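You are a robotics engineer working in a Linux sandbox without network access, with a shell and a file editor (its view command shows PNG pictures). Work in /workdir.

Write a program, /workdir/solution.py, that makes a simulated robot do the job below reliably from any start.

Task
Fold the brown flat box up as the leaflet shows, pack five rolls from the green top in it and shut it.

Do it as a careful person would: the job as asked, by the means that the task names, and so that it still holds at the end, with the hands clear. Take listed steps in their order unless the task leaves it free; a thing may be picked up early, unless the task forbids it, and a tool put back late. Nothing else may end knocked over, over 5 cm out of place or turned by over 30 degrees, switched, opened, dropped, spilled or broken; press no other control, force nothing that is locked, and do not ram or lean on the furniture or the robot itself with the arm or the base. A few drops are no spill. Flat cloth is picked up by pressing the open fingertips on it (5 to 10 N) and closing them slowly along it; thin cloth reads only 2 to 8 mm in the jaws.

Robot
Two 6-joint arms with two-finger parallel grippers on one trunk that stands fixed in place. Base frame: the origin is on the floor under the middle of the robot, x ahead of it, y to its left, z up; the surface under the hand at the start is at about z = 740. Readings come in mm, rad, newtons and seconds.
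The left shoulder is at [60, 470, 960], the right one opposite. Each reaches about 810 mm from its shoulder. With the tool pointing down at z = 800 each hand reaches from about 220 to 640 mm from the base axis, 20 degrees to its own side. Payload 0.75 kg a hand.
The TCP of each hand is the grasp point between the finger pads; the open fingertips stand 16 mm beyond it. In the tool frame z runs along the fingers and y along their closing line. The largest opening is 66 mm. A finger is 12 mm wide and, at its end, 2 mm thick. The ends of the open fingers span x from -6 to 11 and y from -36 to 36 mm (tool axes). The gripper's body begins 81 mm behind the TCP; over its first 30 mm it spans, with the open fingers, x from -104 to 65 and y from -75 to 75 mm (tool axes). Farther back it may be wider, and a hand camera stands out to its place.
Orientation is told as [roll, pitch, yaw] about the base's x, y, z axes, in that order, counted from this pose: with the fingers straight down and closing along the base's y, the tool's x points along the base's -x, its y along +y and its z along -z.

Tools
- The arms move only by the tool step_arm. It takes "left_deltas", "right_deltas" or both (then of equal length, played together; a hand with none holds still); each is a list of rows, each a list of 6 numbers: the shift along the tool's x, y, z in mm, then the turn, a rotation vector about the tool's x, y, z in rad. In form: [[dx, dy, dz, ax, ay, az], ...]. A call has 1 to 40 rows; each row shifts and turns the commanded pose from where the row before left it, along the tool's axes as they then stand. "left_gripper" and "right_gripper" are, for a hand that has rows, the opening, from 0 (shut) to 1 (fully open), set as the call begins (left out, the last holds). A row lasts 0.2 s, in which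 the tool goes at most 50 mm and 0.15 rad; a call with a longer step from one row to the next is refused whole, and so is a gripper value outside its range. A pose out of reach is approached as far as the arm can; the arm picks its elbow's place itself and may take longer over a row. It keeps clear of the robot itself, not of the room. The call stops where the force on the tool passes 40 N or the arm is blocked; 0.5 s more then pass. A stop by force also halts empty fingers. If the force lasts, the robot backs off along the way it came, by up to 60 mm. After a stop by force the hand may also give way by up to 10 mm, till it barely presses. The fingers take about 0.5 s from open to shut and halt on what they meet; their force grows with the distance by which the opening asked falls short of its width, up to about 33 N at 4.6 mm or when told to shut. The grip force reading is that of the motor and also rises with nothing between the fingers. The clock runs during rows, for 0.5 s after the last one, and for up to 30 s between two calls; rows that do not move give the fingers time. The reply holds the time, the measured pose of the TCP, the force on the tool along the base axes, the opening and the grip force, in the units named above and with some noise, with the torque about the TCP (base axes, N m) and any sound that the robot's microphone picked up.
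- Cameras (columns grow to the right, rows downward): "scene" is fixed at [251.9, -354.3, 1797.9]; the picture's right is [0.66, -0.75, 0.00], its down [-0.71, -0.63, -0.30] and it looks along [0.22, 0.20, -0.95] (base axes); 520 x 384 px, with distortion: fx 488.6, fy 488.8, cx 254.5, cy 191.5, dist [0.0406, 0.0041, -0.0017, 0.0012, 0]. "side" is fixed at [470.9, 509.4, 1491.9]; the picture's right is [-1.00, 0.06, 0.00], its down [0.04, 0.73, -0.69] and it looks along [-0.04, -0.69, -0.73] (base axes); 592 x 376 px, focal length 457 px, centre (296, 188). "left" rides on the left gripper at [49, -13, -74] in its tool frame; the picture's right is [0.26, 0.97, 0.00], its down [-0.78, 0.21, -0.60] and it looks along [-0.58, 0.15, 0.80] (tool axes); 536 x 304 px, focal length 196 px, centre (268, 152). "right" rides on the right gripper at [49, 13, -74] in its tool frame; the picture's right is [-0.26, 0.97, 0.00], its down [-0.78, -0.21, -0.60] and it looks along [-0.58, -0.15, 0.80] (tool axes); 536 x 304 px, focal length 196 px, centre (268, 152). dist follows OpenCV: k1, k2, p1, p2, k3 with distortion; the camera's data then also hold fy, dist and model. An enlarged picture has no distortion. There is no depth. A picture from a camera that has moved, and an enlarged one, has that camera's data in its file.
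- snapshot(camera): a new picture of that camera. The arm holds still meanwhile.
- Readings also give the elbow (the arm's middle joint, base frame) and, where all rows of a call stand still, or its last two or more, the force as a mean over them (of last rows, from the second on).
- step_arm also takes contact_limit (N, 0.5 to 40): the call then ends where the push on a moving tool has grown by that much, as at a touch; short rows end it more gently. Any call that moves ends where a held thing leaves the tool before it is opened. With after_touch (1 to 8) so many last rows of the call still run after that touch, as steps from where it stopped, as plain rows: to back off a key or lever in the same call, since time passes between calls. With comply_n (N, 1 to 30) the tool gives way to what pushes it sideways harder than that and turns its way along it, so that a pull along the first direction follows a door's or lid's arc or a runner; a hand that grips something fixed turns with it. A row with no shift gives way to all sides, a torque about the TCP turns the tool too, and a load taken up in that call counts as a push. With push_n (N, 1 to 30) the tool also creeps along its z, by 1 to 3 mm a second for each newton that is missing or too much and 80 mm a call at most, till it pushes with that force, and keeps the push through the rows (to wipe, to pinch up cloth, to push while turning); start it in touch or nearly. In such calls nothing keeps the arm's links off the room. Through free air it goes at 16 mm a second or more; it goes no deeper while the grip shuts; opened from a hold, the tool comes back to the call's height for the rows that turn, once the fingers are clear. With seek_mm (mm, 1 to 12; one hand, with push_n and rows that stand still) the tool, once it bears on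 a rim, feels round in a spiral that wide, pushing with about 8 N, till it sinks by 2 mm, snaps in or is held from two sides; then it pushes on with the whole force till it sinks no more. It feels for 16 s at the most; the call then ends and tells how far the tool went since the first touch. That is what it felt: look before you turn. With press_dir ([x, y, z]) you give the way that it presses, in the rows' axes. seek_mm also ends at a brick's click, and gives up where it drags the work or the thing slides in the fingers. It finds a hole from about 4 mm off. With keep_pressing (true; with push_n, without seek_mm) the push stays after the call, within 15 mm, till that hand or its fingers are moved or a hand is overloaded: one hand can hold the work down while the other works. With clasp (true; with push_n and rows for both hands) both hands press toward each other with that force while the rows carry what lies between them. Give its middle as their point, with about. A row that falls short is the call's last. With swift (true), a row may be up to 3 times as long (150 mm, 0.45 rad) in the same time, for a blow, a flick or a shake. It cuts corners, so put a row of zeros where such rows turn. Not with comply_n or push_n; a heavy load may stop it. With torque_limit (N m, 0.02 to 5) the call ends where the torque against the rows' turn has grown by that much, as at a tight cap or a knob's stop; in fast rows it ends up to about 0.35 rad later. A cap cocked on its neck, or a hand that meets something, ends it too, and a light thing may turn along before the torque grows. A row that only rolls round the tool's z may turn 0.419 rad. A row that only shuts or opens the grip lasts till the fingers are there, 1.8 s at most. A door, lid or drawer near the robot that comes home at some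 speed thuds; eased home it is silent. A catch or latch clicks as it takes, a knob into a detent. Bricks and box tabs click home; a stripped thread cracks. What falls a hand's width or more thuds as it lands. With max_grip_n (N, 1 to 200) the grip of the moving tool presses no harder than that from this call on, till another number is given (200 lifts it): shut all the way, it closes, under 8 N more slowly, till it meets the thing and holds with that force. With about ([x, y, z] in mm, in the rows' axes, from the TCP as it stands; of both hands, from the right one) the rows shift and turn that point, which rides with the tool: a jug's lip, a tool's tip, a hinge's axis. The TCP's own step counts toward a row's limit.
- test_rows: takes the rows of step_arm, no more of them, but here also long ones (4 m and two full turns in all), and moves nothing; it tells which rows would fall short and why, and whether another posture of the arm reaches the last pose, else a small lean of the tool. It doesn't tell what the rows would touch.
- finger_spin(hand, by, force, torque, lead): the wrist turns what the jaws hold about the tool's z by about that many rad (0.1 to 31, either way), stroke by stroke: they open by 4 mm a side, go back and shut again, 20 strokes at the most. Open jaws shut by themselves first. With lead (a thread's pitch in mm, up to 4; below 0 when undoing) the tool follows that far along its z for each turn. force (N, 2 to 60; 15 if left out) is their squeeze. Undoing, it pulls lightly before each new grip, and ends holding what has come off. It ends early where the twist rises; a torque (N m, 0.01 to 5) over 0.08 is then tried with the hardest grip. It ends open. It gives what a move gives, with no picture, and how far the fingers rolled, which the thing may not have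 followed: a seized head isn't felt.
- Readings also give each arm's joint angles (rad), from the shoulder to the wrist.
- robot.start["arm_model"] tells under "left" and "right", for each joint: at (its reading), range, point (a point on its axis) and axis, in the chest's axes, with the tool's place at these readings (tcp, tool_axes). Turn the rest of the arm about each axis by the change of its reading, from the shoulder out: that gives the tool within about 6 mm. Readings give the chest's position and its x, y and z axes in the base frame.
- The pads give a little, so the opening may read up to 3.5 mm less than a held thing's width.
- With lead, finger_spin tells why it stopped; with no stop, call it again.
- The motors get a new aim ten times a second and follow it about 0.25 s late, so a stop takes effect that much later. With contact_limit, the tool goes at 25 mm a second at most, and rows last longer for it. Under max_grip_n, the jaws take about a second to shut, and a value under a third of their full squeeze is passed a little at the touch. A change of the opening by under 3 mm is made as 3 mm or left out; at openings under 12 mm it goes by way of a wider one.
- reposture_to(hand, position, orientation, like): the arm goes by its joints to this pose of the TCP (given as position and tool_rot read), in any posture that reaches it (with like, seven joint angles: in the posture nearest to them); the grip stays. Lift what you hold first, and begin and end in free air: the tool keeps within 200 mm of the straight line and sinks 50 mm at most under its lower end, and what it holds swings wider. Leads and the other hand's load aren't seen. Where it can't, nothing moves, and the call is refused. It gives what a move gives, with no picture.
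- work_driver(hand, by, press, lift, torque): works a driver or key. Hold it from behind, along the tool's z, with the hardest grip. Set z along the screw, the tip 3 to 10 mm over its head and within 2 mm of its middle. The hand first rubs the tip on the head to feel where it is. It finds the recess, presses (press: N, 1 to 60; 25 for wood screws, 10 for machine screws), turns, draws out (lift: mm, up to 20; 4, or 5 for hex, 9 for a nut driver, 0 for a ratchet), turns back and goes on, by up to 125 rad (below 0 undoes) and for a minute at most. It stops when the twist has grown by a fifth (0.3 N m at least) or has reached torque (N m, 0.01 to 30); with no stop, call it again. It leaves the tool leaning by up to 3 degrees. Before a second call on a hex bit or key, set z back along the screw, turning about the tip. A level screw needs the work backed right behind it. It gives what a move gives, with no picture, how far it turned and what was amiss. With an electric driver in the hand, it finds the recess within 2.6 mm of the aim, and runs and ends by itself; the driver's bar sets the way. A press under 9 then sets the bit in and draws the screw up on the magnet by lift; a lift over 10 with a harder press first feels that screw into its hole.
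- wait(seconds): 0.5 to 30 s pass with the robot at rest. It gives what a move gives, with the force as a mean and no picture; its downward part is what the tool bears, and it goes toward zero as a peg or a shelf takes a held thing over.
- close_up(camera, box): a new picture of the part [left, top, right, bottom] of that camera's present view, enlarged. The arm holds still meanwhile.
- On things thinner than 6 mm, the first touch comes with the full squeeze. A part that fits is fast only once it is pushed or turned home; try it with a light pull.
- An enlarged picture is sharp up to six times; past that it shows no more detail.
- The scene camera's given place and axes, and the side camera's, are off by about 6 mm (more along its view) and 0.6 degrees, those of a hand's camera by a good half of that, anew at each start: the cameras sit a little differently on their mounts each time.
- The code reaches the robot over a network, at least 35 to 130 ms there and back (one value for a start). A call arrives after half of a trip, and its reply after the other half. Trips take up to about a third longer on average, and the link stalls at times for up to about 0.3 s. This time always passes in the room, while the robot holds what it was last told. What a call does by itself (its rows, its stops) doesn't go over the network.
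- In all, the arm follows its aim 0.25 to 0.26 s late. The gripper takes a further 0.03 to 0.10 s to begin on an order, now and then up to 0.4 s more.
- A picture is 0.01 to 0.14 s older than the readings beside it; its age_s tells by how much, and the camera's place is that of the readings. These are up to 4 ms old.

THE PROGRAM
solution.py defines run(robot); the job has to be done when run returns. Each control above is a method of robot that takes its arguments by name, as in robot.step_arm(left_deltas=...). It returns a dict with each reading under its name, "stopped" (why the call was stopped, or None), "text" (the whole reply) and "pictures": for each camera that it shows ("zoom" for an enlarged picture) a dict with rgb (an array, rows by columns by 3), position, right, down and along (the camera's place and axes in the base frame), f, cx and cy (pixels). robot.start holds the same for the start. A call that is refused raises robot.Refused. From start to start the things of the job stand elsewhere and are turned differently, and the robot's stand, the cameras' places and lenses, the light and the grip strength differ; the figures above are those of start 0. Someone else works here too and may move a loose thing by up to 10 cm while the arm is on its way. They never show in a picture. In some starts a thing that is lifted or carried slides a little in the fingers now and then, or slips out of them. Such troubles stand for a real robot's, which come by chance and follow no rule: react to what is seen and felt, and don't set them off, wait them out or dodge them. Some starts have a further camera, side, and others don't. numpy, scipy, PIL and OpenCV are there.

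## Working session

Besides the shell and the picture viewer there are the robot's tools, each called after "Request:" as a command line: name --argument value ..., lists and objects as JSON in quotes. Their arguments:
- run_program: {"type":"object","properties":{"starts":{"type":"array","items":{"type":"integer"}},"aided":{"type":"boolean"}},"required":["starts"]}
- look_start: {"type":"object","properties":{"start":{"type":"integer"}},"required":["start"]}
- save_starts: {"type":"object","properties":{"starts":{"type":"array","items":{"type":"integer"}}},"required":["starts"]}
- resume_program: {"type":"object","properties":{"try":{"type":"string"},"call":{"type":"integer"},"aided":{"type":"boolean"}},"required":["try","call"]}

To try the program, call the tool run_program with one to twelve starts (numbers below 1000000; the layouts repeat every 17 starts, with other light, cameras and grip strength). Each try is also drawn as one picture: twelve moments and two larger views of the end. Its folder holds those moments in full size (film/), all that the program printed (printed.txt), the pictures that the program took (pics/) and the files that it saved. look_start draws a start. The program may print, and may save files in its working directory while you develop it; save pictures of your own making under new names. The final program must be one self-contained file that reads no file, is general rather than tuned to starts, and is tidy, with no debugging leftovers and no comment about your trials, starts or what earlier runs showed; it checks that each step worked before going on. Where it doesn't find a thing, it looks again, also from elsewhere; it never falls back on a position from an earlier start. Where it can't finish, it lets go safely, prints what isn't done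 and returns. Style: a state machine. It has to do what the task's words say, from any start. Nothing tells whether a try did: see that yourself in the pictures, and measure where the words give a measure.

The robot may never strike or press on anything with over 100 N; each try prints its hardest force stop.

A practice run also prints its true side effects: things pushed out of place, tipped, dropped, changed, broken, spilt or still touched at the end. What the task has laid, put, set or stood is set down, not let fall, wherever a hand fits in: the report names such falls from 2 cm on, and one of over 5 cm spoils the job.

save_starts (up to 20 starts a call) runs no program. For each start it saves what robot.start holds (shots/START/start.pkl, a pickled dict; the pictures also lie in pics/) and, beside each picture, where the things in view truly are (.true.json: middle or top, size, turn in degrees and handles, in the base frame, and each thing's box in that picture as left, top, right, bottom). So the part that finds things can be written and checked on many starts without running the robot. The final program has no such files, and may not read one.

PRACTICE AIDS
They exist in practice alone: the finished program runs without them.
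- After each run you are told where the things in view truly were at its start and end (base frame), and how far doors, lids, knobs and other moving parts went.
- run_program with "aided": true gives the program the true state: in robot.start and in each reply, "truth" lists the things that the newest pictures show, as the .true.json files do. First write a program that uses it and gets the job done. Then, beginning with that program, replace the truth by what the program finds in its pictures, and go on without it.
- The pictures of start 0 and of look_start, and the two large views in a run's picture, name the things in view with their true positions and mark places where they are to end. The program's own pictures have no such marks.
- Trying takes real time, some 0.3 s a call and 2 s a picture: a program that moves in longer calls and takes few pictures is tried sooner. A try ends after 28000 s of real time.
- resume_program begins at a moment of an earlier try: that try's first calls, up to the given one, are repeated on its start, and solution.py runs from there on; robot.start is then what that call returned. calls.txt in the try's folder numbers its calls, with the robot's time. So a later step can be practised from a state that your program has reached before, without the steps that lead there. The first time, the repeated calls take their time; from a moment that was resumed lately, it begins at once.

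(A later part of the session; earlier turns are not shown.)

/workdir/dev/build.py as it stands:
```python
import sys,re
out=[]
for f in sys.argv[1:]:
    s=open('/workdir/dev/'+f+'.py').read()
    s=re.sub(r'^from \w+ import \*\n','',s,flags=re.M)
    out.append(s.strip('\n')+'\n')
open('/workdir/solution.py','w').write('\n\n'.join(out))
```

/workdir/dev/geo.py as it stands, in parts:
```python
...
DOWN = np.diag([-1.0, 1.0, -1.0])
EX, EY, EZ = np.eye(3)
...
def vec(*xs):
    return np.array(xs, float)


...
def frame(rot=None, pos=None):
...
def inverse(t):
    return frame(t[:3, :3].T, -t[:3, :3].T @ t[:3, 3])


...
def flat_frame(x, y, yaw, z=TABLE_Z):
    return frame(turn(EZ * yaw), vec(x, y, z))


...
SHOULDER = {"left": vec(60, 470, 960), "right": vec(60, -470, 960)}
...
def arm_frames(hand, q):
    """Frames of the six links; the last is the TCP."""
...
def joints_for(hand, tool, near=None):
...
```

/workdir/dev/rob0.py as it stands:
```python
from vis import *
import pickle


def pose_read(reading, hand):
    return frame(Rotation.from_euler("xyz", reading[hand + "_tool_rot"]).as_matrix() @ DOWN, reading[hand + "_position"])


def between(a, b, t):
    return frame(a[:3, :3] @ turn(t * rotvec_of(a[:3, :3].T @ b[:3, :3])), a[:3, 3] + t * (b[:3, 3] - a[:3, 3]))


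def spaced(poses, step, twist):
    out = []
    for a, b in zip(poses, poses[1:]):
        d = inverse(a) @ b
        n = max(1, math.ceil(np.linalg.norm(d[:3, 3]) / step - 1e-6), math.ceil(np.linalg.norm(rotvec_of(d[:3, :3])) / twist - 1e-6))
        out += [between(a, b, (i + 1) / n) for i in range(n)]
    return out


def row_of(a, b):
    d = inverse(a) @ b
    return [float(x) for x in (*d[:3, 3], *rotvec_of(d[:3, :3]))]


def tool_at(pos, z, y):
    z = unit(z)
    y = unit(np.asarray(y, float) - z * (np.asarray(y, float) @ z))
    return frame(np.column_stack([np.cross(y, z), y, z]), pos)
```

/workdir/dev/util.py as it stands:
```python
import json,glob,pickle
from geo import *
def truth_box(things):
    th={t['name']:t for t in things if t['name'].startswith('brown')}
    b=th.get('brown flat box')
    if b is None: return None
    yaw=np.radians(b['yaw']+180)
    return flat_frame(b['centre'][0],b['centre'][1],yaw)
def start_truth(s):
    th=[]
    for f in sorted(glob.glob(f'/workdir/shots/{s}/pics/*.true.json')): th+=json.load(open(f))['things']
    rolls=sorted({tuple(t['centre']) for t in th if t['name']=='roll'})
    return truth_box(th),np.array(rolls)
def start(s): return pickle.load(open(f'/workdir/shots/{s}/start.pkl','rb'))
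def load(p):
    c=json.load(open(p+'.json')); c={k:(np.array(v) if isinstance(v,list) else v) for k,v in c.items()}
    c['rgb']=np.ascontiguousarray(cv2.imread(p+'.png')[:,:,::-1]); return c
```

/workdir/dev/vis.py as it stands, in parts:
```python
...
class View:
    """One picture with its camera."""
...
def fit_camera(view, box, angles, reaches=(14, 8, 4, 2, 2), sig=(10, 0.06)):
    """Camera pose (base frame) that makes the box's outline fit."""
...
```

Request:
run_program --starts '[14]' --aided true

```text
start 14: the program ran to its end; ended at 156 s after 98 calls; force stops 0; side effects: none; picture: runs/004_start14/film.png
truly, at the start (base frame, mm): brown flat box middle [433.0, -153.0, 741.0], turned 178.0 degrees; roll middle [395.0, 122.0, 750.0], turned -10.0 degrees; brown flat box inside top [433.0, -155.0, 743.0], turned 178.0 degrees; roll middle [313.0, 135.0, 750.0], turned -79.0 degrees; roll middle [551.0, 142.0, 750.0], turned 119.0 degrees; roll middle [476.0, 227.0, 750.0], turned 94.0 degrees; roll middle [361.0, 245.0, 750.0], turned -70.0 degrees; brown flat box right front ear middle [305.0, -40.0, 741.0], turned to -0.0 degrees (shut 90.0, open 0.0); brown flat box front wall middle [438.0, -45.0, 741.0], turned to -0.0 degrees (shut 90.0, open 0.0); brown flat box right side middle [300.0, -148.0, 741.0], turned to 0.0 degrees (shut 90.0, open 0.0); brown flat box wall top middle [439.0, -15.0, 741.0], turned to -0.0 degrees (shut 90.0, open 0.0); brown flat box inner wall middle [440.0, 14.0, 741.0], turned to -0.0 degrees (shut 90.0, open 0.0); brown flat box right back ear middle [296.0, -255.0, 741.0], turned to 0.0 degrees (shut 90.0, open 0.0); brown flat box back wall middle [429.0, -261.0, 741.0], turned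 to -0.0 degrees (shut 90.0, open 0.0); brown flat box left front ear middle [570.0, -51.0, 741.0], turned to -0.0 degrees (shut 90.0, open 0.0); brown flat box left side middle [566.0, -158.0, 741.0], turned to 0.0 degrees (shut 90.0, open 0.0)
truly, at the end (base frame, mm): brown flat box middle [433.0, -153.0, 741.0], turned 178.0 degrees; roll middle [395.0, 122.0, 750.0], turned -10.0 degrees; brown flat box inside top [433.0, -155.0, 743.0], turned 178.0 degrees; roll middle [313.0, 135.0, 750.0], turned -79.0 degrees; roll middle [551.0, 142.0, 750.0], turned 119.0 degrees; roll middle [476.0, 227.0, 750.0], turned 94.0 degrees; roll middle [361.0, 245.0, 750.0], turned -70.0 degrees; brown flat box right side middle [300.0, -148.0, 741.0], turned to 0.0 degrees (shut 90.0, open 0.0); brown flat box right front ear middle [305.0, -40.0, 741.0], turned to -0.0 degrees (shut 90.0, open 0.0); brown flat box right back ear middle [296.0, -255.0, 741.0], turned to 0.0 degrees (shut 90.0, open 0.0); brown flat box front wall middle [438.0, -45.0, 741.0], turned to -0.0 degrees (shut 90.0, open 0.0); brown flat box wall top middle [439.0, -15.0, 741.0], turned to -0.0 degrees (shut 90.0, open 0.0); brown flat box inner wall middle [440.0, 14.0, 741.0], turned to -0.0 degrees (shut 90.0, open 0.0); brown flat box back wall middle [429.0, -261.0, 741.0], turned to -0.0 degrees (shut 90.0, open 0.0); brown flat box right lid wing middle [302.0, -363.0, 741.0], turned to 0.0 degrees (shut 90.0, open 0.0); brown flat box left side middle [566.0, -158.0, 741.0], turned to 0.0 degrees (shut 90.0, open 0.0)
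truly, parts that move: brown flat box right front ear turns from 90 (shut) to 0 (open) degrees: -0 at the start, -0 to -0 on the way, -0 at the end; brown flat box front wall turns from 90 (shut) to 0 (open) degrees: -0 at the start, -0 to -0 on the way, -0 at the end; brown flat box right side turns from 90 (shut) to 0 (open) degrees: 0 at the start, 0 to 0 on the way, 0 at the end; brown flat box wall top turns from 90 (shut) to 0 (open) degrees: -0 at the start, -0 to -0 on the way, -0 at the end; brown flat box inner wall turns from 90 (shut) to 0 (open) degrees: -0 at the start, -0 to -0 on the way, -0 at the end; brown flat box right back ear turns from 90 (shut) to 0 (open) degrees: 0 at the start, 0 to 0 on the way, 0 at the end; brown flat box back wall turns from 90 (shut) to 0 (open) degrees: -0 at the start, -0 to -0 on the way, -0 at the end; brown flat box left front ear turns from 90 (shut) to 0 (open) degrees: -0 at the start, -0 to -0 on the way, -0 at the end
2.9  1.6  5.7] [ 0.9 -0.3  0.5] [-11.03, -9.79, -0.39]
right 14 None [-2.4  0.6 -9.6] [0.7 1.1 0.1] [11.47, 2.96, -6.03]
right 15 None [-0.8 -1.   6.8] [ 0.7 -0.4  0.3] [-11.52, -15.34, -1.43]
right 16 None [-2.1  2.6 -2.2] [-0.   0.8  0.2] [8.01, 7.15, -4.1]
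right 17 None [-1.2  0.1  7.3] [ 0.7 -0.3 -0.5] [-6.9, -8.19, 3.57]
right 18 None [-0.7 -3.6 -0.6] [-0.3  0.1 -0.1] [-3.92, -6.8, -0.27]
right 19 None [1.8 4.2 6.2] [ 1.1 -1.4  0.1] [0.52, 1.04, 3.17]
right 20 None [-0.2 -1.4  5.3] [ 0.7  0.2 -0.3] [-10.24, -10.07, 2.66]
right 21 None [ -2.5   2.6 -14.7] [0.4 1.9 0.5] [19.54, 4.25, -2.21]
right 22 None [1.9 1.8 5.6] [ 0.8 -0.4  0.4] [-9.63, -12.99, 1.12]
right 23 None [ 0.4  1.6 -2.3] [0.4 0.3 0.2] [9.04, 4.13, -5.77]
right 24 None [-0.4 -2.2  6.1] [ 0.8 -0.1  0. ] [-10.25, -9.23, 0.41]
right 25 None [-0.4  1.8 -4.4] [ 0.2  0.4 -0.1] [8.57, 6.06, -5.85]
right 26 None [2.6 1.8 8.4] [ 1.1 -0.6 -0. ] [0.96, 1.84, 4.94]
right 27 None [4.3 5.1 4. ] [ 1.2 -1.2  0.2] [0.14, 0.21, 2.93]
right 28 None [2.5 2.1 5.2] [ 0.8 -0.4 -0.2] [2.51, 3.35, 2.51]
right 29 None [ 0.7 -0.   4.7] [0.6 0.  0.2] [-5.68, -12.12, 2.73]
right 30 None [ 0.6  0.8 -5.7] [-0.6 -0.3 -0. ] [3.96, 10.09, -5.49]
right 31 None [-0.   2.5  4.2] [ 0.9 -0.6  0.3] [-9.21, -0.3, 1.88]
right 32 None [ 2.4 -2.1  3.4] [ 1.  -0.6  0.1] [-3.61, -7.27, 1.73]
right 33 None [-2.4  3.5  6.2] [ 0.5 -0.3  0.3] [-10.7, -10.14, 2.14]
right 34 None [1.3 0.  4.8] [ 0.7 -0.3 -0.6] [-16.04, -8.84, 2.56]
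right 35 None [ 0.4 -1.7 -8.4] [-0.1  0.5  0.2] [9.79, 9.46, -4.59]
right 36 None [-1.3  2.8  6.2] [ 0.9 -0.1  0.4] [-13.82, -8.12, -1.07]
left 1 None [1.7 1.2 2.4] [ 0.3 -0.6  0. ] [-7.84, 18.92, 0.11]
left 2 None [ -0.5   2.7 -14.9] [ 1.8  0.3 -0.1] [7.33, -14.08, -4.54]
left 3 None [-0.6  0.8  1.2] [ 0.4 -0.6 -0.6] [-13.0, 10.45, -0.4]
left 4 None [ 3.1 -1.4  6.9] [-0.  -0.4  0.1] [1.33, -1.61, 4.23]
left 5 None [-3.2  0.2  2.4] [-0.  -0.3  0.1] [-12.96, 18.98, -1.39]
left 6 None [ 1.9  4.7 -9. ] [ 1.4 -0.2  0.5] [-2.93, 8.62, -0.39]
left 7 None [ -3.5   1.9 -21.1] [ 1.9  1.3 -0.1] [-1.81, 2.54, -5.8]
left 8 None [ -1.4   2.6 -22.9] [ 2.1  0.7 -0.6] [18.06, -21.83, -3.32]
left 9 None [  1.    2.4 -17.4] [1.5 0.7 0.4] [15.12, -17.11, -2.82]
left 10 None [ -2.7   2.5 -18.5] [1.6 1.1 0.1] [13.1, -13.63, -4.07]
left 11 None [-0.5  3.4 -0.8] [ 0.3 -0.6  0.1] [-6.12, 19.3, 2.12]
left 12 None [  0.4   4.7 -23. ] [ 2.3 -0.1 -0.3] [5.6, -16.29, -5.63]
dict_keys(['stopped', 'text', 'taken', 'truth', 'pictures']) taken
```

```bash
cd /workdir/dev; cat > an1.py <<'EOF'
from util import *; from rob0 import *
np.set_printoptions(linewidth=200,suppress=True,precision=1)
log=pickle.load(open('../runs/004_start14/log.pkl','rb'))
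B=flat_frame(433.2,-153.1,np.radians(-2.2))
data=[];prev={}
for h,T,r,s in log:
    v=View(s['pictures'][h]); 
    f=fit_camera(v,B,{},reaches=(24,16,12,8,4,2,2),sig=(12,0.07))
    pm=pose_read(r,h); q=np.delete(r[h+'_joint angles'],2); qc=joints_for(h,T,q); qr=joints_for(h,pm,q)
    d=np.sign(qc-prev.get(h,qc)); prev[h]=qc
    mount=inverse(pm)@v.pose
    if f is None: continue
    Tc,cov,res,m=f
    true=Tc@inverse(mount)
    qt=joints_for(h,true,q)
    reach=np.hypot(*(pm[:2,3]-SHOULDER[h][:2]))
    data.append((h,q,qc,d,pm,Tc,cov,mount))
    print(h[0],len(m),f'{np.median(abs(res)):.2f} r{reach:.0f}',d.astype(int),'trk',1000*(qr-qc),'| dp',true[:3,3]-pm[:3,3],'dq',np.degrees(qt-qr))
print(mount.round(3).tolist())
pickle.dump(data,open('../tmp/cal14.pkl','wb'))
EOF
python3 an1.py
```

```text
r 199 0.11 r503 [0 0 0 0 0 0] trk [ -1.9 -16.2   4.1  10.6  -0.8 -17.3] | dp [-1.9 -0.2 -8.8] dq [ 1.1  1.2 -1.1 -3.4  0.9 -0.3]
r 107 0.03 r331 [ 1 -1  1 -1  1 -1] trk [ -7.1  21.3   2.8  14.1 -11.4  -9. ] | dp [ 1.4 -8.3  0.9] dq [ 0.2 -0.4  0.1 -2.6  0.4 -1.5]
r 190 0.04 r370 [-1  1 -1 -1 -1 -1] trk [  2.  -11.4  10.5  11.4  -6.7  -1.2] | dp [-1.4 -1.7 -5.2] dq [ 1.5  0.9 -0.6 -3.3  0.5  0.1]
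r 118 0.06 r385 [ 1 -1  1  1 -1  1] trk [-2.6  4.   8.8  3.7 -2.5 -8.5] | dp [-1.9 -3.4 -6.8] dq [ 1.3  1.  -0.8 -3.4  0.6 -0.3]
r 194 0.04 r416 [-1  1 -1 -1  1 -1] trk [ -0.5 -10.2   4.8  13.7  -4.   -3.4] | dp [ 1.1 -2.2 -5.2] dq [ 1.3  1.2 -1.1 -3.5  0.9 -0. ]
r 211 0.03 r288 [-1 -1  1  1 -1 -1] trk [ -5.   19.2  -3.7  22.1   3.9 -20.6] | dp [-2.8  2.5 -5.8] dq [ 2.1  1.3 -1.  -3.4  0.3  0.5]
r 220 0.03 r294 [-1 -1  1  1 -1  1] trk [ -7.1  16.3  -1.1  32.2  21.3 -29.1] | dp [-2.1  6.3 -6.3] dq [ 2.2  1.5 -0.9 -2.9 -0.1  0. ]
r 113 0.03 r453 [ 1  1 -1 -1  1  1] trk [ -1.2 -27.5  22.1   8.4 -12.9   9.9] | dp [ 3.6  0.9 -3.1] dq [ 1.2  1.6 -1.3 -3.7  1.1 -0.3]
r 38 0.04 r638 [-1  1 -1  1 -1  1] trk [ -6.3  -4.1  10.6  10.7   3.4 -12.8] | dp [-0.3 -0.6 -5.3] dq [ 0.4  0.5 -0.1 -1.7  0.1 -2.3]
r 107 0.08 r444 [-1 -1  1 -1  1 -1] trk [-1.6 26.7 -9.9 22.7 -8.7 -8.9] | dp [ 3.2 -2.3 -1. ] dq [ 0.5  0.6 -0.5 -2.5  0.3 -1.6]
r 138 0.09 r423 [ 1  1 -1 -1  1  1] trk [ -6.2 -18.    9.7  11.9 -10.9 -13. ] | dp [ 2.9 -1.5 -0.3] dq [ 1.1  0.5  0.  -3.8  0.2 -0. ]
r 122 0.04 r436 [ 1 -1  1  1 -1 -1] trk [ -2.7 -20.6  13.3   0.3 -12.6  -1.1] | dp [ 1.7  1.2 -5.4] dq [ 1.   1.5 -1.5 -3.6  1.4 -0.3]
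r 129 0.05 r568 [-1  1 -1 -1  1  1] trk [  2.3 -20.2  17.9   8.9 -14.3  -5.6] | dp [ 1.9  2.2 -4.4] dq [ 1.2  1.2 -0.8 -4.2  0.6  0.3]
r 112 0.05 r414 [-1 -1  1  1 -1 -1] trk [ -4.9  22.7   4.   23.1  -5.9 -22.5] | dp [ 0.5  1.4 -4.9] dq [ 1.3  1.6 -2.  -3.5  1.9  0.1]
r 146 0.04 r584 [ 1  1 -1 -1  1  1] trk [ -1.  -29.2  33.4   2.6 -18.8  -2.5] | dp [ 3.1 -0.6 -5.1] dq [ 0.9  1.9 -2.2 -3.6  1.5 -0.4]
r 203 0.08 r295 [-1 -1  1  1 -1  1] trk [ 5.8 11.2 -6.1  9.9  5.3 -6. ] | dp [ 6.9 -2.6 -1.5] dq [ 0.7  1.5 -1.3 -3.3  1.2 -0.7]
r 110 0.02 r495 [ 1  1 -1 -1  1 -1] trk [  1.  -19.6   7.    6.2   4.    4.5] | dp [6.  5.3 0.8] dq [ 1.1  1.7 -1.7 -4.   1.6  0.3]
r 70 0.03 r549 [ 1 -1 -1  1 -1 -1] trk [-1.9 -6.3 13.5 -3.2 -1.4  2.1] | dp [ 3.3  2.5 -1.1] dq [ 0.7  1.2 -1.3 -2.9  1.1 -1.4]
r 101 0.02 r370 [-1 -1  1  1  1 -1] trk [  4.7 -20.6   1.3   3.6 -11.4  -1.3] | dp [-0.8 -4.  -7.1] dq [ 1.2  0.9 -0.1 -3.1 -0.  -0.2]
r 108 0.07 r492 [ 1  1 -1 -1 -1  1] trk [ -5.1 -17.    8.3   9.8  -0.6  -5.9] | dp [4.7 2.4 1.7] dq [ 1.   1.3 -1.2 -3.6  1.1 -0.3]
r 177 0.05 r510 [-1 -1 -1  1 -1  1] trk [ 1.6 35.3 -7.2 12.   7.2 -9. ] | dp [-3.8  2.9 -7. ] dq [ 1.8  0.7 -0.9 -3.8  0.6  0.5]
r 130 0.05 r524 [ 1  1 -1 -1 -1  1] trk [ -1.4 -11.1   0.4   0.8  -5.6  -7.5] | dp [ 4.  -1.4 -4.6] dq [ 0.9  1.5 -1.6 -3.5  1.2 -0.5]
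r 271 0.04 r305 [-1 -1  1  1 -1 -1] trk [ -0.9  12.1  -2.5  13.1  -1.5 -15. ] | dp [-1.4 -0.4 -7.2] dq [ 1.5  1.7 -1.2 -3.4  0.5 -0.1]
r 101 0.03 r596 [ 1  1 -1 -1 -1  1] trk [ -6.1 -18.8  16.2  18.3  -6.8 -16. ] | dp [-0.4  2.  -7.6] dq [ 0.7  1.3 -1.3 -2.8  1.  -1.2]
r 153 0.05 r275 [-1 -1  1 -1  1 -1] trk [ 1.  12.8 -2.1  7.3 -7.7 -1.9] | dp [ 5. -6.  0.] dq [ 0.8  0.4 -0.3 -3.3  0.4 -0.6]
r 143 0.04 r402 [ 1  1  1 -1 -1  1] trk [ -3.4 -21.7   0.5  -2.8  -1.5  -0.4] | dp [8.  4.3 1. ] dq [ 0.5  1.3 -1.2 -3.4  1.  -0.8]
r 118 0.09 r281 [-1 -1  1  1  1 -1] trk [  3.9 -12.3  -9.3   8.9  -5.2  -7.4] | dp [ 3.1 -4.7 -4.7] dq [ 1.   2.  -1.8 -3.2  1.7 -0.5]
r 179 0.05 r346 [ 1 -1  1 -1 -1  1] trk [ -3.9 -13.   -5.5   3.7   2.   -4.9] | dp [ 8.6  3.6 -0.8] dq [ 0.7  1.7 -1.4 -3.6  1.1 -0.3]
r 138 0.03 r506 [ 1  1 -1 -1  1  1] trk [ -1.9 -16.2  11.2   1.6  -8.1  -2.7] | dp [5.6 3.6 3.1] dq [ 0.7  1.5 -1.7 -3.6  1.3 -0.6]
r 158 0.07 r379 [-1 -1  1 -1 -1 -1] trk [  3.8  22.   -3.9 -15.7   0.2  19.6] | dp [7.9 8.6 1.2] dq [ 0.8  1.8 -1.5 -3.7  1.1 -0.4]
r 226 0.04 r440 [-1  1 -1  1 -1 -1] trk [ -1.1 -10.1   5.4  27.6   2.2 -27.1] | dp [-3.   6.7 -6.7] dq [ 1.7  1.  -0.7 -3.4  0.2  0.1]
r 167 0.07 r354 [ 1 -1  1 -1  1  1] trk [-10.9 -18.   14.3 -18.4 -17.4  12.2] | dp [7.6 7.8 0.2] dq [ 0.8  1.9 -1.6 -3.7  1.2 -0.4]
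r 49 0.03 r578 [-1  1 -1  1  1  1] trk [  6.6 -14.3   5.6   2.5  -0.9   0.4] | dp [1.7 0.6 3.7] dq [ 0.4  0.3 -1.2 -1.   1.7 -3. ]
r 78 0.02 r520 [-1  1 -1  1  1 -1] trk [ -4.6 -15.2  14.7  10.7 -10.3  -3.3] | dp [-5.1 -2.4 -9.4] dq [ 1.2  0.5 -0.2 -3.3  0.2 -0.2]
r 157 0.04 r432 [ 1 -1  1 -1 -1  1] trk [ -4.9  14.4   7.5   3.7 -15.   -9.4] | dp [ 3.5 -1.7 -5.7] dq [ 1.1  1.4 -1.  -3.6  0.7 -0.1]
r 175 0.05 r544 [-1  1 -1 -1  1  1] trk [  1.8 -13.    2.8  10.6  -0.2  -5.9] | dp [ 1.2 -2.  -5.1] dq [ 1.   1.7 -1.8 -3.4  1.5 -0.4]
l 105 0.04 r591 [0 0 0 0 0 0] trk [  0.5  -3.1  -0.2 -12.4   4.8   2.5] | dp [-4.5 -6.9  6.2] dq [ 0.6 -1.2  1.1 -0.  -1.9 -0. ]
l 149 0.03 r530 [-1 -1  1  1 -1 -1] trk [  2.6  32.9  -9.1 -16.8   6.3   9.7] | dp [-4.1 -6.1  6.2] dq [ 0.6 -0.9  0.6  0.5 -1.4 -0.8]
l 189 0.05 r544 [-1  1 -1  1  1  1] trk [  3.   -3.4  -3.7 -14.7   5.5   0.9] | dp [ 0.1 -1.6  2.2] dq [ 0.2 -0.8  0.9  0.1 -1.4 -0.8]
l 166 0.04 r572 [ 1  1  1 -1 -1 -1] trk [ -1.6  -3.3 -17.2  -3.6  17.4  -3.8] | dp [-6.3 -6.9  6.7] dq [ 0.7 -0.8  0.3  0.3 -1.1 -0.5]
l 41 0.04 r644 [-1  1 -1 -1  1 -1] trk [  5.6 -15.1  22.6  -8.3  -4.5  13.5] | dp [-3.7 -6.5  4.8] dq [ 0.5 -0.5  0.1  0.2 -0.7 -0.1]
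l 219 0.06 r677 [ 1 -1  1  1 -1 -1] trk [ -0.8   5.9  11.5 -24.2   6.   17.9] | dp [-5.3 -2.4  8.9] dq [ 0.3 -1.2  1.2  0.9 -1.5 -1.3]
l 161 0.04 r640 [-1 -1  1 -1  1 -1] trk [ 3.5 30.   3.5 -3.5  6.7  1.1] | dp [-3.9 -3.9  5.7] dq [ 0.4 -1.   1.1 -0.  -1.3 -0.5]
l 183 0.04 r593 [-1  1 -1  1  1  1] trk [  2.9  45.5 -18.  -16.    9.    1.4] | dp [-0.6 -2.6  2.8] dq [ 0.2 -1.4  2.1  0.2 -2.2 -1.2]
l 205 0.04 r526 [ 1 -1  1 -1  1 -1] trk [ -1.5  38.6 -12.4  -7.9  -0.1   7.5] | dp [ 0.2 -4.   3.3] dq [ 0.4 -0.4 -0.2 -0.4 -0.6 -0.2]
l 245 0.04 r623 [-1 -1  1 -1 -1 -1] trk [  2.4  30.4  -3.  -10.6   5.1  10.3] | dp [-2.6 -2.9  6.6] dq [ 0.6 -1.1  1.  -0.9 -1.1  0.2]
l 211 0.04 r638 [ 1  1 -1 -1  1  1] trk [  2.7 -10.9  28.1 -20.1  -6.6  18.9] | dp [-7.5 -6.5  7.8] dq [ 0.7 -0.7  0.   0.2 -0.5 -0.3]
l 169 0.04 r619 [-1 -1  1  1 -1  1] trk [  0.6  40.2  -5.2 -17.6   2.    2.5] | dp [-5.6 -5.4  8.5] dq [ 0.6 -1.2  1.2  0.1 -2.1 -0.4]
[[0.255, -0.775, -0.578, 49.598], [0.967, 0.204, 0.153, -13.035], [-0.001, -0.598, 0.802, -74.262], [0.0, 0.0, 0.0, 1.0]]
```

```bash
cd /workdir/dev; cat >> geo.py <<'EOF'


def jacobian(hand, q):
    """Shift (mm) and turn of the TCP for each radian of each joint."""
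    s = 1.0 if hand == "right" else -1.0
    links = arm_frames(hand, q)
    columns = []
    for link, axis in zip(links, (s * EZ, EY, EY, s * EZ, EY, s * EZ)):
        a = link[:3, :3] @ axis
        columns.append(np.concatenate([np.cross(a, links[-1][:3, 3] - link[:3, 3]), a]))
    return np.array(columns).T
EOF
cat > e2.py <<'EOF'
from rob0 import *
def run(robot):
    cmd={h:pose_read(robot.start,h) for h in ('left','right')}
    log=[]
    def go(h,T,g=None,hold=0):
        ps=spaced([cmd[h],T],40,0.13)+[T]*hold
        while ps:
            part,ps=ps[:40],ps[40:]
            rows=[row_of(a,b) for a,b in zip([cmd[h]]+part,part)]
            kw={h+'_deltas':rows}
            if g is not None: kw[h+'_gripper']=g
            r=robot.step_arm(**kw); cmd[h]=part[-1]
        log.append((h,T,r))
        return r
    go('left',frame(DOWN,[300,400,1050]))
    h='right'
    for p in ([330,-250,860],[540,-150,860]):
        T=frame(DOWN,p)
        go(h,T,hold=2)
        q0=joints_for(h,T)
        pat=[1]*10+[0]*3+[-1]*14+[0]*2+[1]*12+[-1]*8
        q=q0.copy()
        for k in pat:
            q=q+k*vec(3,8,6,6,5,6)*1e-3*vec(1,1,-1,1,1,1)
            go(h,arm_frames(h,q)[-1])
        for k in range(3): log.append((h,cmd[h],robot.wait(seconds=3)))
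    pickle.dump((robot.start,log),open('log.pkl','wb'))
EOF
python3 build.py geo vis rob0 e2
```

```text
(no output)
```

Request:
run_program --starts '[14]'

```text
start 14: the program ran to its end; ended at 103 s after 107 calls; force stops 0; side effects: none; picture: runs/005_start14/film.png
truly, at the start (base frame, mm): brown flat box middle [433.0, -153.0, 741.0], turned 178.0 degrees; roll middle [395.0, 122.0, 750.0], turned -10.0 degrees; brown flat box inside top [433.0, -155.0, 743.0], turned 178.0 degrees; roll middle [313.0, 135.0, 750.0], turned -79.0 degrees; roll middle [551.0, 142.0, 750.0], turned 119.0 degrees; roll middle [476.0, 227.0, 750.0], turned 94.0 degrees; roll middle [361.0, 245.0, 750.0], turned -70.0 degrees; brown flat box right front ear middle [305.0, -40.0, 741.0], turned to -0.0 degrees (shut 90.0, open 0.0); brown flat box front wall middle [438.0, -45.0, 741.0], turned to -0.0 degrees (shut 90.0, open 0.0); brown flat box right side middle [300.0, -148.0, 741.0], turned to 0.0 degrees (shut 90.0, open 0.0); brown flat box wall top middle [439.0, -15.0, 741.0], turned to -0.0 degrees (shut 90.0, open 0.0); brown flat box inner wall middle [440.0, 14.0, 741.0], turned to -0.0 degrees (shut 90.0, open 0.0); brown flat box right back ear middle [296.0, -255.0, 741.0], turned to 0.0 degrees (shut 90.0, open 0.0); brown flat box back wall middle [429.0, -261.0, 741.0], turned to -0.0 degrees (shut 90.0, open 0.0); brown flat box left front ear middle [570.0, -51.0, 741.0], turned to -0.0 degrees (shut 90.0, open 0.0); brown flat box left side middle [566.0, -158.0, 741.0], turned to 0.0 degrees (shut 90.0, open 0.0)
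truly, at the end (base frame, mm): brown flat box middle [433.0, -153.0, 741.0], turned 178.0 degrees; roll middle [395.0, 122.0, 750.0], turned -10.0 degrees; brown flat box inside top [433.0, -155.0, 743.0], turned 178.0 degrees; roll middle [313.0, 135.0, 750.0], turned -79.0 degrees; roll middle [551.0, 142.0, 750.0], turned 119.0 degrees; roll middle [476.0, 227.0, 750.0], turned 94.0 degrees; roll middle [361.0, 245.0, 750.0], turned -70.0 degrees; brown flat box left side middle [566.0, -158.0, 741.0], turned to 0.0 degrees (shut 90.0, open 0.0); brown flat box left front ear middle [570.0, -51.0, 741.0], turned to -0.0 degrees (shut 90.0, open 0.0); brown flat box left back ear middle [562.0, -266.0, 741.0], turned to 0.0 degrees (shut 90.0, open 0.0); brown flat box front wall middle [438.0, -45.0, 741.0], turned to -0.0 degrees (shut 90.0, open 0.0); brown flat box back wall middle [429.0, -261.0, 741.0], turned to -0.0 degrees (shut 90.0, open 0.0); brown flat box wall top middle [439.0, -15.0, 741.0], turned to -0.0 degrees (shut 90.0, open 0.0); brown flat box inner wall middle [440.0, 14.0, 741.0], turned to -0.0 degrees (shut 90.0, open 0.0); box leaflet middle [768.0, -203.0, 873.0], turned -99.0 degrees; brown flat box left lid wing middle [547.0, -373.0, 741.0], turned to 0.0 degrees (shut 90.0, open 0.0)
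truly, parts that move: brown flat box right front ear turns from 90 (shut) to 0 (open) degrees: -0 at the start, -0 to -0 on the way, -0 at the end; brown flat box front wall turns from 90 (shut) to 0 (open) degrees: -0 at the start, -0 to -0 on the way, -0 at the end; brown flat box right side turns from 90 (shut) to 0 (open) degrees: 0 at the start, 0 to 0 on the way, 0 at the end; brown flat box wall top turns from 90 (shut) to 0 (open) degrees: -0 at the start, -0 to -0 on the way, -0 at the end; brown flat box inner wall turns from 90 (shut) to 0 (open) degrees: -0 at the start, -0 to -0 on the way, -0 at the end; brown flat box right back ear turns from 90 (shut) to 0 (open) degrees: 0 at the start, 0 to 0 on the way, 0 at the end; brown flat box back wall turns from 90 (shut) to 0 (open) degrees: -0 at the start, -0 to -0 on the way, -0 at the end; brown flat box left front ear turns from 90 (shut) to 0 (open) degrees: -0 at the start, -0 to -0 on the way, -0 at the end
```

```bash
cd /workdir/dev; cat > an2.py <<'EOF'
from util import *; from rob0 import *
np.set_printoptions(linewidth=200,suppress=True,precision=0)
st,log=pickle.load(open(sorted(glob.glob('../runs/*_start14/log.pkl'))[-1],'rb'))
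E=[];Tq=[];q0=None
for i,(h,T,r) in enumerate(log[1:]):
    pm=pose_read(r,h); qc=joints_for(h,T); qr=joints_for(h,pm)
    if i in(0,53): q0=qc
    J=jacobian(h,qr); tau=J[:3].T@np.array(r[h+'_ft_force'])/1000+J[3:].T@np.array(r[h+'_ft_torque'])
    E.append(qr-qc);Tq.append(tau)
    if i>=53: print(r['t'],1000*(qc-q0),1000*(qr-q0),1000*(qr-qc),np.round(tau,2).tolist())
for h,T,r,s in pickle.load(open('../runs/004_start14/log.pkl','rb'))[:36]:
    pm=pose_read(r,h); qc=joints_for(h,T); qr=joints_for(h,pm)
    J=jacobian(h,qr); tau=J[:3].T@np.array(r[h+'_ft_force'])/1000+J[3:].T@np.array(r[h+'_ft_torque'])
    E.append(qr-qc);Tq.append(tau)
E=np.array(E);Tq=np.array(Tq)
for j in range(6):
    for sl in (slice(0,53),slice(53,106),slice(106,None)):
        c=np.polyfit(E[sl,j],Tq[sl,j],1); print(j,[round(x,2) for x in c.tolist()],round(np.std(Tq[sl,j]-np.polyval(c,E[sl,j])),3),end=' | ')
    print()
EOF
python3 an2.py
```

```text
54.5 [0. 0. 0. 0. 0. 0.] [  2. -16.  10.  12.  -5.   1.] [  2. -16.  10.  12.  -5.   1.] [0.62, 3.0, 5.7, 0.19, 4.51, 0.01]
55.2 [ 3.  8. -6.  6.  5.  6.] [ 3. -6.  1. 11.  1.  2.] [ -0. -14.   7.   5.  -4.  -4.] [0.12, 3.25, 5.9, -0.0, 4.62, -0.04]
56.0 [  6.  16. -12.  12.  10.  12.] [ 3.  1. -8. 18.  8. 10.] [ -3. -15.   4.   6.  -2.  -2.] [0.55, -0.0, 2.06, 0.05, 2.36, -0.07]
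56.7 [  9.  24. -18.  18.  15.  18.] [  5.  16. -23.  25.  15.  14.] [-4. -8. -5.  7.  0. -4.] [0.03, 3.14, 5.76, -0.2, 4.65, -0.07]
57.5 [ 12.  32. -24.  24.  20.  24.] [  7.  24. -30.  30.  22.  15.] [-5. -8. -6.  6.  2. -9.] [-0.53, 1.73, 4.34, -0.34, 3.93, -0.06]
58.4 [ 15.  40. -30.  30.  25.  30.] [  9.  26. -27.  37.  20.  28.] [ -6. -14.   3.   7.  -5.  -2.] [-0.23, 0.67, 2.28, -0.16, 2.21, -0.04]
59.2 [ 18.  48. -36.  36.  30.  36.] [ 13.  38. -35.  42.  28.  31.] [ -5. -10.   1.   6.  -2.  -5.] [-0.02, 2.86, 5.72, -0.18, 4.82, -0.07]
59.9 [ 21.  56. -42.  42.  35.  42.] [ 16.  47. -49.  49.  37.  32.] [ -5.  -9.  -7.   7.   2. -10.] [-0.29, -0.56, 0.89, -0.21, 1.39, -0.01]
60.7 [ 24.  64. -48.  48.  40.  48.] [ 19.  64. -68.  56.  52.  46.] [ -5.   0. -20.   8.  12.  -2.] [-0.17, 3.09, 5.62, -0.3, 4.72, -0.03]
61.4 [ 27.  72. -54.  54.  45.  54.] [ 22.  69. -68.  60.  52.  49.] [ -5.  -3. -14.   6.   7.  -5.] [0.05, 2.94, 5.7, -0.21, 4.88, 0.0]
62.2 [ 30.  80. -60.  60.  50.  60.] [ 26.  73. -67.  67.  52.  53.] [-4. -7. -7.  7.  2. -7.] [-0.08, 0.51, 2.45, -0.2, 2.53, -0.01]
63.0 [ 30.  80. -60.  60.  50.  60.] [ 27.  73. -66.  67.  51.  53.] [-3. -7. -6.  7.  1. -7.] [0.11, 1.25, 3.09, -0.16, 2.82, -0.05]
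63.7 [ 30.  80. -60.  60.  50.  60.] [ 27.  73. -66.  67.  51.  53.] [-3. -7. -6.  7.  1. -7.] [-0.43, 1.66, 3.08, -0.35, 2.58, -0.05]
64.5 [ 30.  80. -60.  60.  50.  60.] [ 27.  74. -68.  68.  52.  53.] [-3. -6. -8.  8.  2. -7.] [-0.67, 0.52, 2.31, -0.39, 2.35, -0.04]
65.2 [ 27.  72. -54.  54.  45.  54.] [ 27.  73. -74.  67.  56.  54.] [  0.   1. -20.  13.  11.  -0.] [0.66, 2.86, 5.6, 0.15, 4.83, 0.0]
66.0 [ 24.  64. -48.  48.  40.  48.] [ 27.  72. -53.  58.  42.  53.] [ 3.  8. -5. 10.  2.  5.] [0.51, -2.79, -3.87, 0.37, -2.73, 0.05]
66.7 [ 21.  56. -42.  42.  35.  42.] [ 24.  74. -60.  51.  47.  51.] [  3.  18. -18.   9.  12.   9.] [0.05, 2.77, 3.75, 0.05, 2.62, 0.05]
67.5 [ 18.  48. -36.  36.  30.  36.] [ 20.  75. -54.  51.  40.  37.] [  2.  27. -18.  15.  10.   1.] [-0.03, -2.17, -4.52, 0.17, -3.89, 0.05]
68.3 [ 15.  40. -30.  30.  25.  30.] [ 18.  74. -44.  41.  32.  33.] [  3.  34. -14.  11.   7.   3.] [0.03, -0.2, -2.75, 0.17, -3.07, 0.04]
69.1 [ 12.  32. -24.  24.  20.  24.] [ 15.  72. -38.  32.  26.  31.] [  3.  40. -14.   8.   6.   7.] [0.26, -1.85, -5.7, 0.28, -5.42, 0.03]
69.8 [  9.  24. -18.  18.  15.  18.] [ 10.  68. -33.  31.  25.  19.] [  1.  44. -15.  13.  10.   1.] [0.27, 3.23, 1.44, 0.18, -0.4, 0.01]
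70.6 [  6.  16. -12.  12.  10.  12.] [ 10.  58. -31.  20.  21.  18.] [  4.  42. -19.   8.  11.   6.] [-0.01, -2.56, -6.17, 0.1, -5.48, -0.03]
71.4 [ 3.  8. -6.  6.  5.  6.] [  4.  53. -27.  22.  19.   4.] [  1.  45. -21.  16.  14.  -2.] [0.79, -1.06, -4.55, 0.39, -4.61, 0.01]
72.2 [-0. -0.  0.  0. -0. -0.] [  3.  44. -21.  12.  12.   2.] [  3.  44. -21.  12.  12.   2.] [0.68, -1.98, -5.71, 0.34, -5.25, 0.0]
73.0 [-3. -8.  6. -6. -5. -6.] [  0.  41. -18.   6.  10.  -1.] [  3.  49. -24.  12.  15.   5.] [0.48, 0.76, -1.86, 0.26, -2.68, 0.02]
73.8 [ -6. -16.  12. -12. -10. -12.] [ -2.  25.  -4.  -3.   0. -11.] [  4.  41. -16.   9.  10.   1.] [0.61, -2.09, -5.97, 0.29, -5.41, 0.03]
74.6 [ -9. -24.  18. -18. -15. -18.] [ -7.  21.   2.  -4.  -3. -16.] [  2.  45. -16.  14.  12.   2.] [0.41, 2.51, 0.19, 0.29, -1.38, 0.03]
75.3 [-12. -32.  24. -24. -20. -24.] [-10.  13.   3. -11.  -7. -17.] [  2.  45. -21.  13.  13.   7.] [0.54, -1.31, -4.63, 0.26, -4.39, 0.04]
76.1 [-12. -32.  24. -24. -20. -24.] [ -9.  11.   7. -12. -10. -17.] [  3.  43. -17.  12.  10.   7.] [-0.17, -0.92, -4.25, 0.05, -4.19, 0.07]
76.8 [-12. -32.  24. -24. -20. -24.] [-10.  11.   6. -12.  -9. -17.] [  2.  43. -18.  12.  11.   7.] [0.29, -0.43, -3.94, 0.19, -4.13, -0.01]
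77.6 [ -9. -24.  18. -18. -15. -18.] [-10.   8.  11. -11. -14. -18.] [-1. 32. -7.  7.  1.  0.] [-0.45, 2.37, 1.18, -0.1, -0.14, 0.0]
78.3 [ -6. -16.  12. -12. -10. -12.] [ -9.  11.   1.  -7.  -5. -18.] [ -3.  27. -11.   5.   5.  -6.] [-0.01, 3.23, 2.84, -0.12, 1.21, -0.02]
79.2 [-3. -8.  6. -6. -5. -6.] [-7.  9. -6. -1.  3. -7.] [ -4.  17. -12.   5.   8.  -1.] [-0.85, 3.28, 4.07, -0.43, 2.55, -0.02]
80.0 [-0. -0.  0.  0. -0. -0.] [-3.  7. -9.  5.  4. -4.] [-3.  7. -9.  5.  4. -4.] [-0.1, -1.87, -2.81, -0.15, -2.03, -0.06]
80.7 [ 3.  8. -6.  6.  5.  6.] [ -1.   7. -12.  13.   8.  -2.] [-4. -1. -6.  7.  3. -8.] [-0.23, 2.93, 5.35, -0.2, 4.24, -0.02]
81.5 [  6.  16. -12.  12.  10.  12.] [  2.  10. -14.  18.  10.  10.] [-4. -6. -2.  6. -0. -2.] [-0.14, -2.81, -2.75, -0.14, -1.34, -0.03]
82.2 [  9.  24. -18.  18.  15.  18.] [  4.  14. -15.  25.  13.  11.] [ -5. -10.   3.   7.  -2.  -7.] [-0.23, 2.86, 5.45, -0.26, 4.42, -0.04]
83.0 [ 12.  32. -24.  24.  20.  24.] [  6.  18. -14.  30.  11.  22.] [ -6. -14.  10.   6.  -9.  -2.] [-0.24, 3.34, 5.93, -0.27, 4.66, -0.04]
83.7 [ 15.  40. -30.  30.  25.  30.] [ 10.  24. -17.  37.  15.  26.] [ -5. -16.  13.   7. -10.  -4.] [-0.19, 2.67, 5.16, -0.29, 4.21, -0.06]
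84.6 [ 18.  48. -36.  36.  30.  36.] [ 13.  41. -41.  44.  32.  29.] [-5. -7. -5.  8.  2. -7.] [-0.08, 2.63, 5.17, -0.14, 4.35, -0.04]
85.3 [ 21.  56. -42.  42.  35.  42.] [ 17.  48. -49.  48.  38.  34.] [-4. -8. -7.  6.  3. -8.] [-0.24, 0.69, 2.14, -0.24, 2.09, -0.04]
86.1 [ 24.  64. -48.  48.  40.  48.] [ 21.  54. -52.  54.  42.  45.] [ -3. -10.  -4.   6.   2.  -3.] [-0.57, -1.09, 0.06, -0.3, 0.85, -0.05]
86.8 [ 21.  56. -42.  42.  35.  42.] [ 22.  54. -51.  54.  41.  46.] [ 1. -2. -9. 12.  6.  4.] [0.21, 0.64, 2.26, 0.07, 2.22, -0.02]
87.6 [ 18.  48. -36.  36.  30.  36.] [ 21.  54. -46.  47.  37.  37.] [  3.   6. -10.  11.   7.   1.] [0.12, 3.08, 4.67, 0.06, 3.5, -0.0]
88.4 [ 15.  40. -30.  30.  25.  30.] [ 20.  55. -45.  40.  33.  34.] [  5.  15. -15.  10.   8.   4.] [-0.06, -2.83, -3.94, 0.17, -2.77, 0.01]
89.1 [ 12.  32. -24.  24.  20.  24.] [ 16.  55. -41.  31.  29.  31.] [  4.  23. -17.   7.   9.   7.] [0.42, -2.09, -4.28, 0.31, -3.62, 0.03]
89.9 [  9.  24. -18.  18.  15.  18.] [ 13.  54. -31.  30.  20.  19.] [  4.  30. -13.  12.   5.   1.] [0.13, -2.5, -5.4, 0.2, -4.63, 0.03]
90.6 [  6.  16. -12.  12.  10.  12.] [ 11.  56. -32.  21.  22.  20.] [  5.  40. -20.   9.  12.   8.] [0.38, -1.45, -4.45, 0.28, -4.25, 0.06]
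91.4 [ 3.  8. -6.  6.  5.  6.] [  4.  53. -30.  21.  20.   4.] [  1.  45. -24.  15.  15.  -2.] [0.45, -2.07, -5.8, 0.29, -5.39, 0.01]
92.3 [-0. -0.  0.  0. -0. -0.] [  3.  38. -11.  11.   5.   1.] [  3.  38. -11.  11.   5.   1.] [0.23, -0.06, -3.37, 0.2, -3.78, 0.06]
95.9 [-0. -0.  0.  0. -0.  0.] [  2.  37. -14.  11.   5.   1.] [  2.  37. -14.  11.   5.   1.] [0.0, 1.17, -0.71, 0.07, -1.52, -0.01]
99.4 [-0. -0.  0.  0. -0.  0.] [  1.  33. -10.  12.   3.   2.] [  1.  33. -10.  12.   3.   2.] [-0.08, 1.05, -1.02, 0.04, -1.82, 0.02]
103.0 [-0. -0.  0.  0. -0.  0.] [  1.  31. -11.  10.   4.   2.] [  1.  31. -11.  10.   4.   2.] [-0.16, 0.42, -1.54, 0.03, -2.04, 0.02]
0 [48.43, 0.1] 0.215 | 0 [63.43, 0.08] 0.291 | 0 [59.19, -0.15] 0.85 | 
1 [-6.87, 0.39] 0.522 | 1 [-38.69, 1.16] 1.9 | 1 [4.21, 0.32] 1.025 | 
2 [480.46, -1.18] 1.318 | 2 [281.87, 3.17] 3.302 | 2 [265.81, -0.82] 2.141 | 
3 [42.95, -0.29] 0.161 | 3 [59.17, -0.53] 0.152 | 3 [2.65, 0.06] 0.293 | 
4 [-293.29, -1.16] 1.206 | 4 [-373.69, 1.91] 2.856 | 4 [-80.01, 0.13] 2.135 | 
5 [3.77, 0.03] 0.064 | 5 [5.43, -0.0] 0.027 | 5 [0.89, 0.01] 0.033 | 
```

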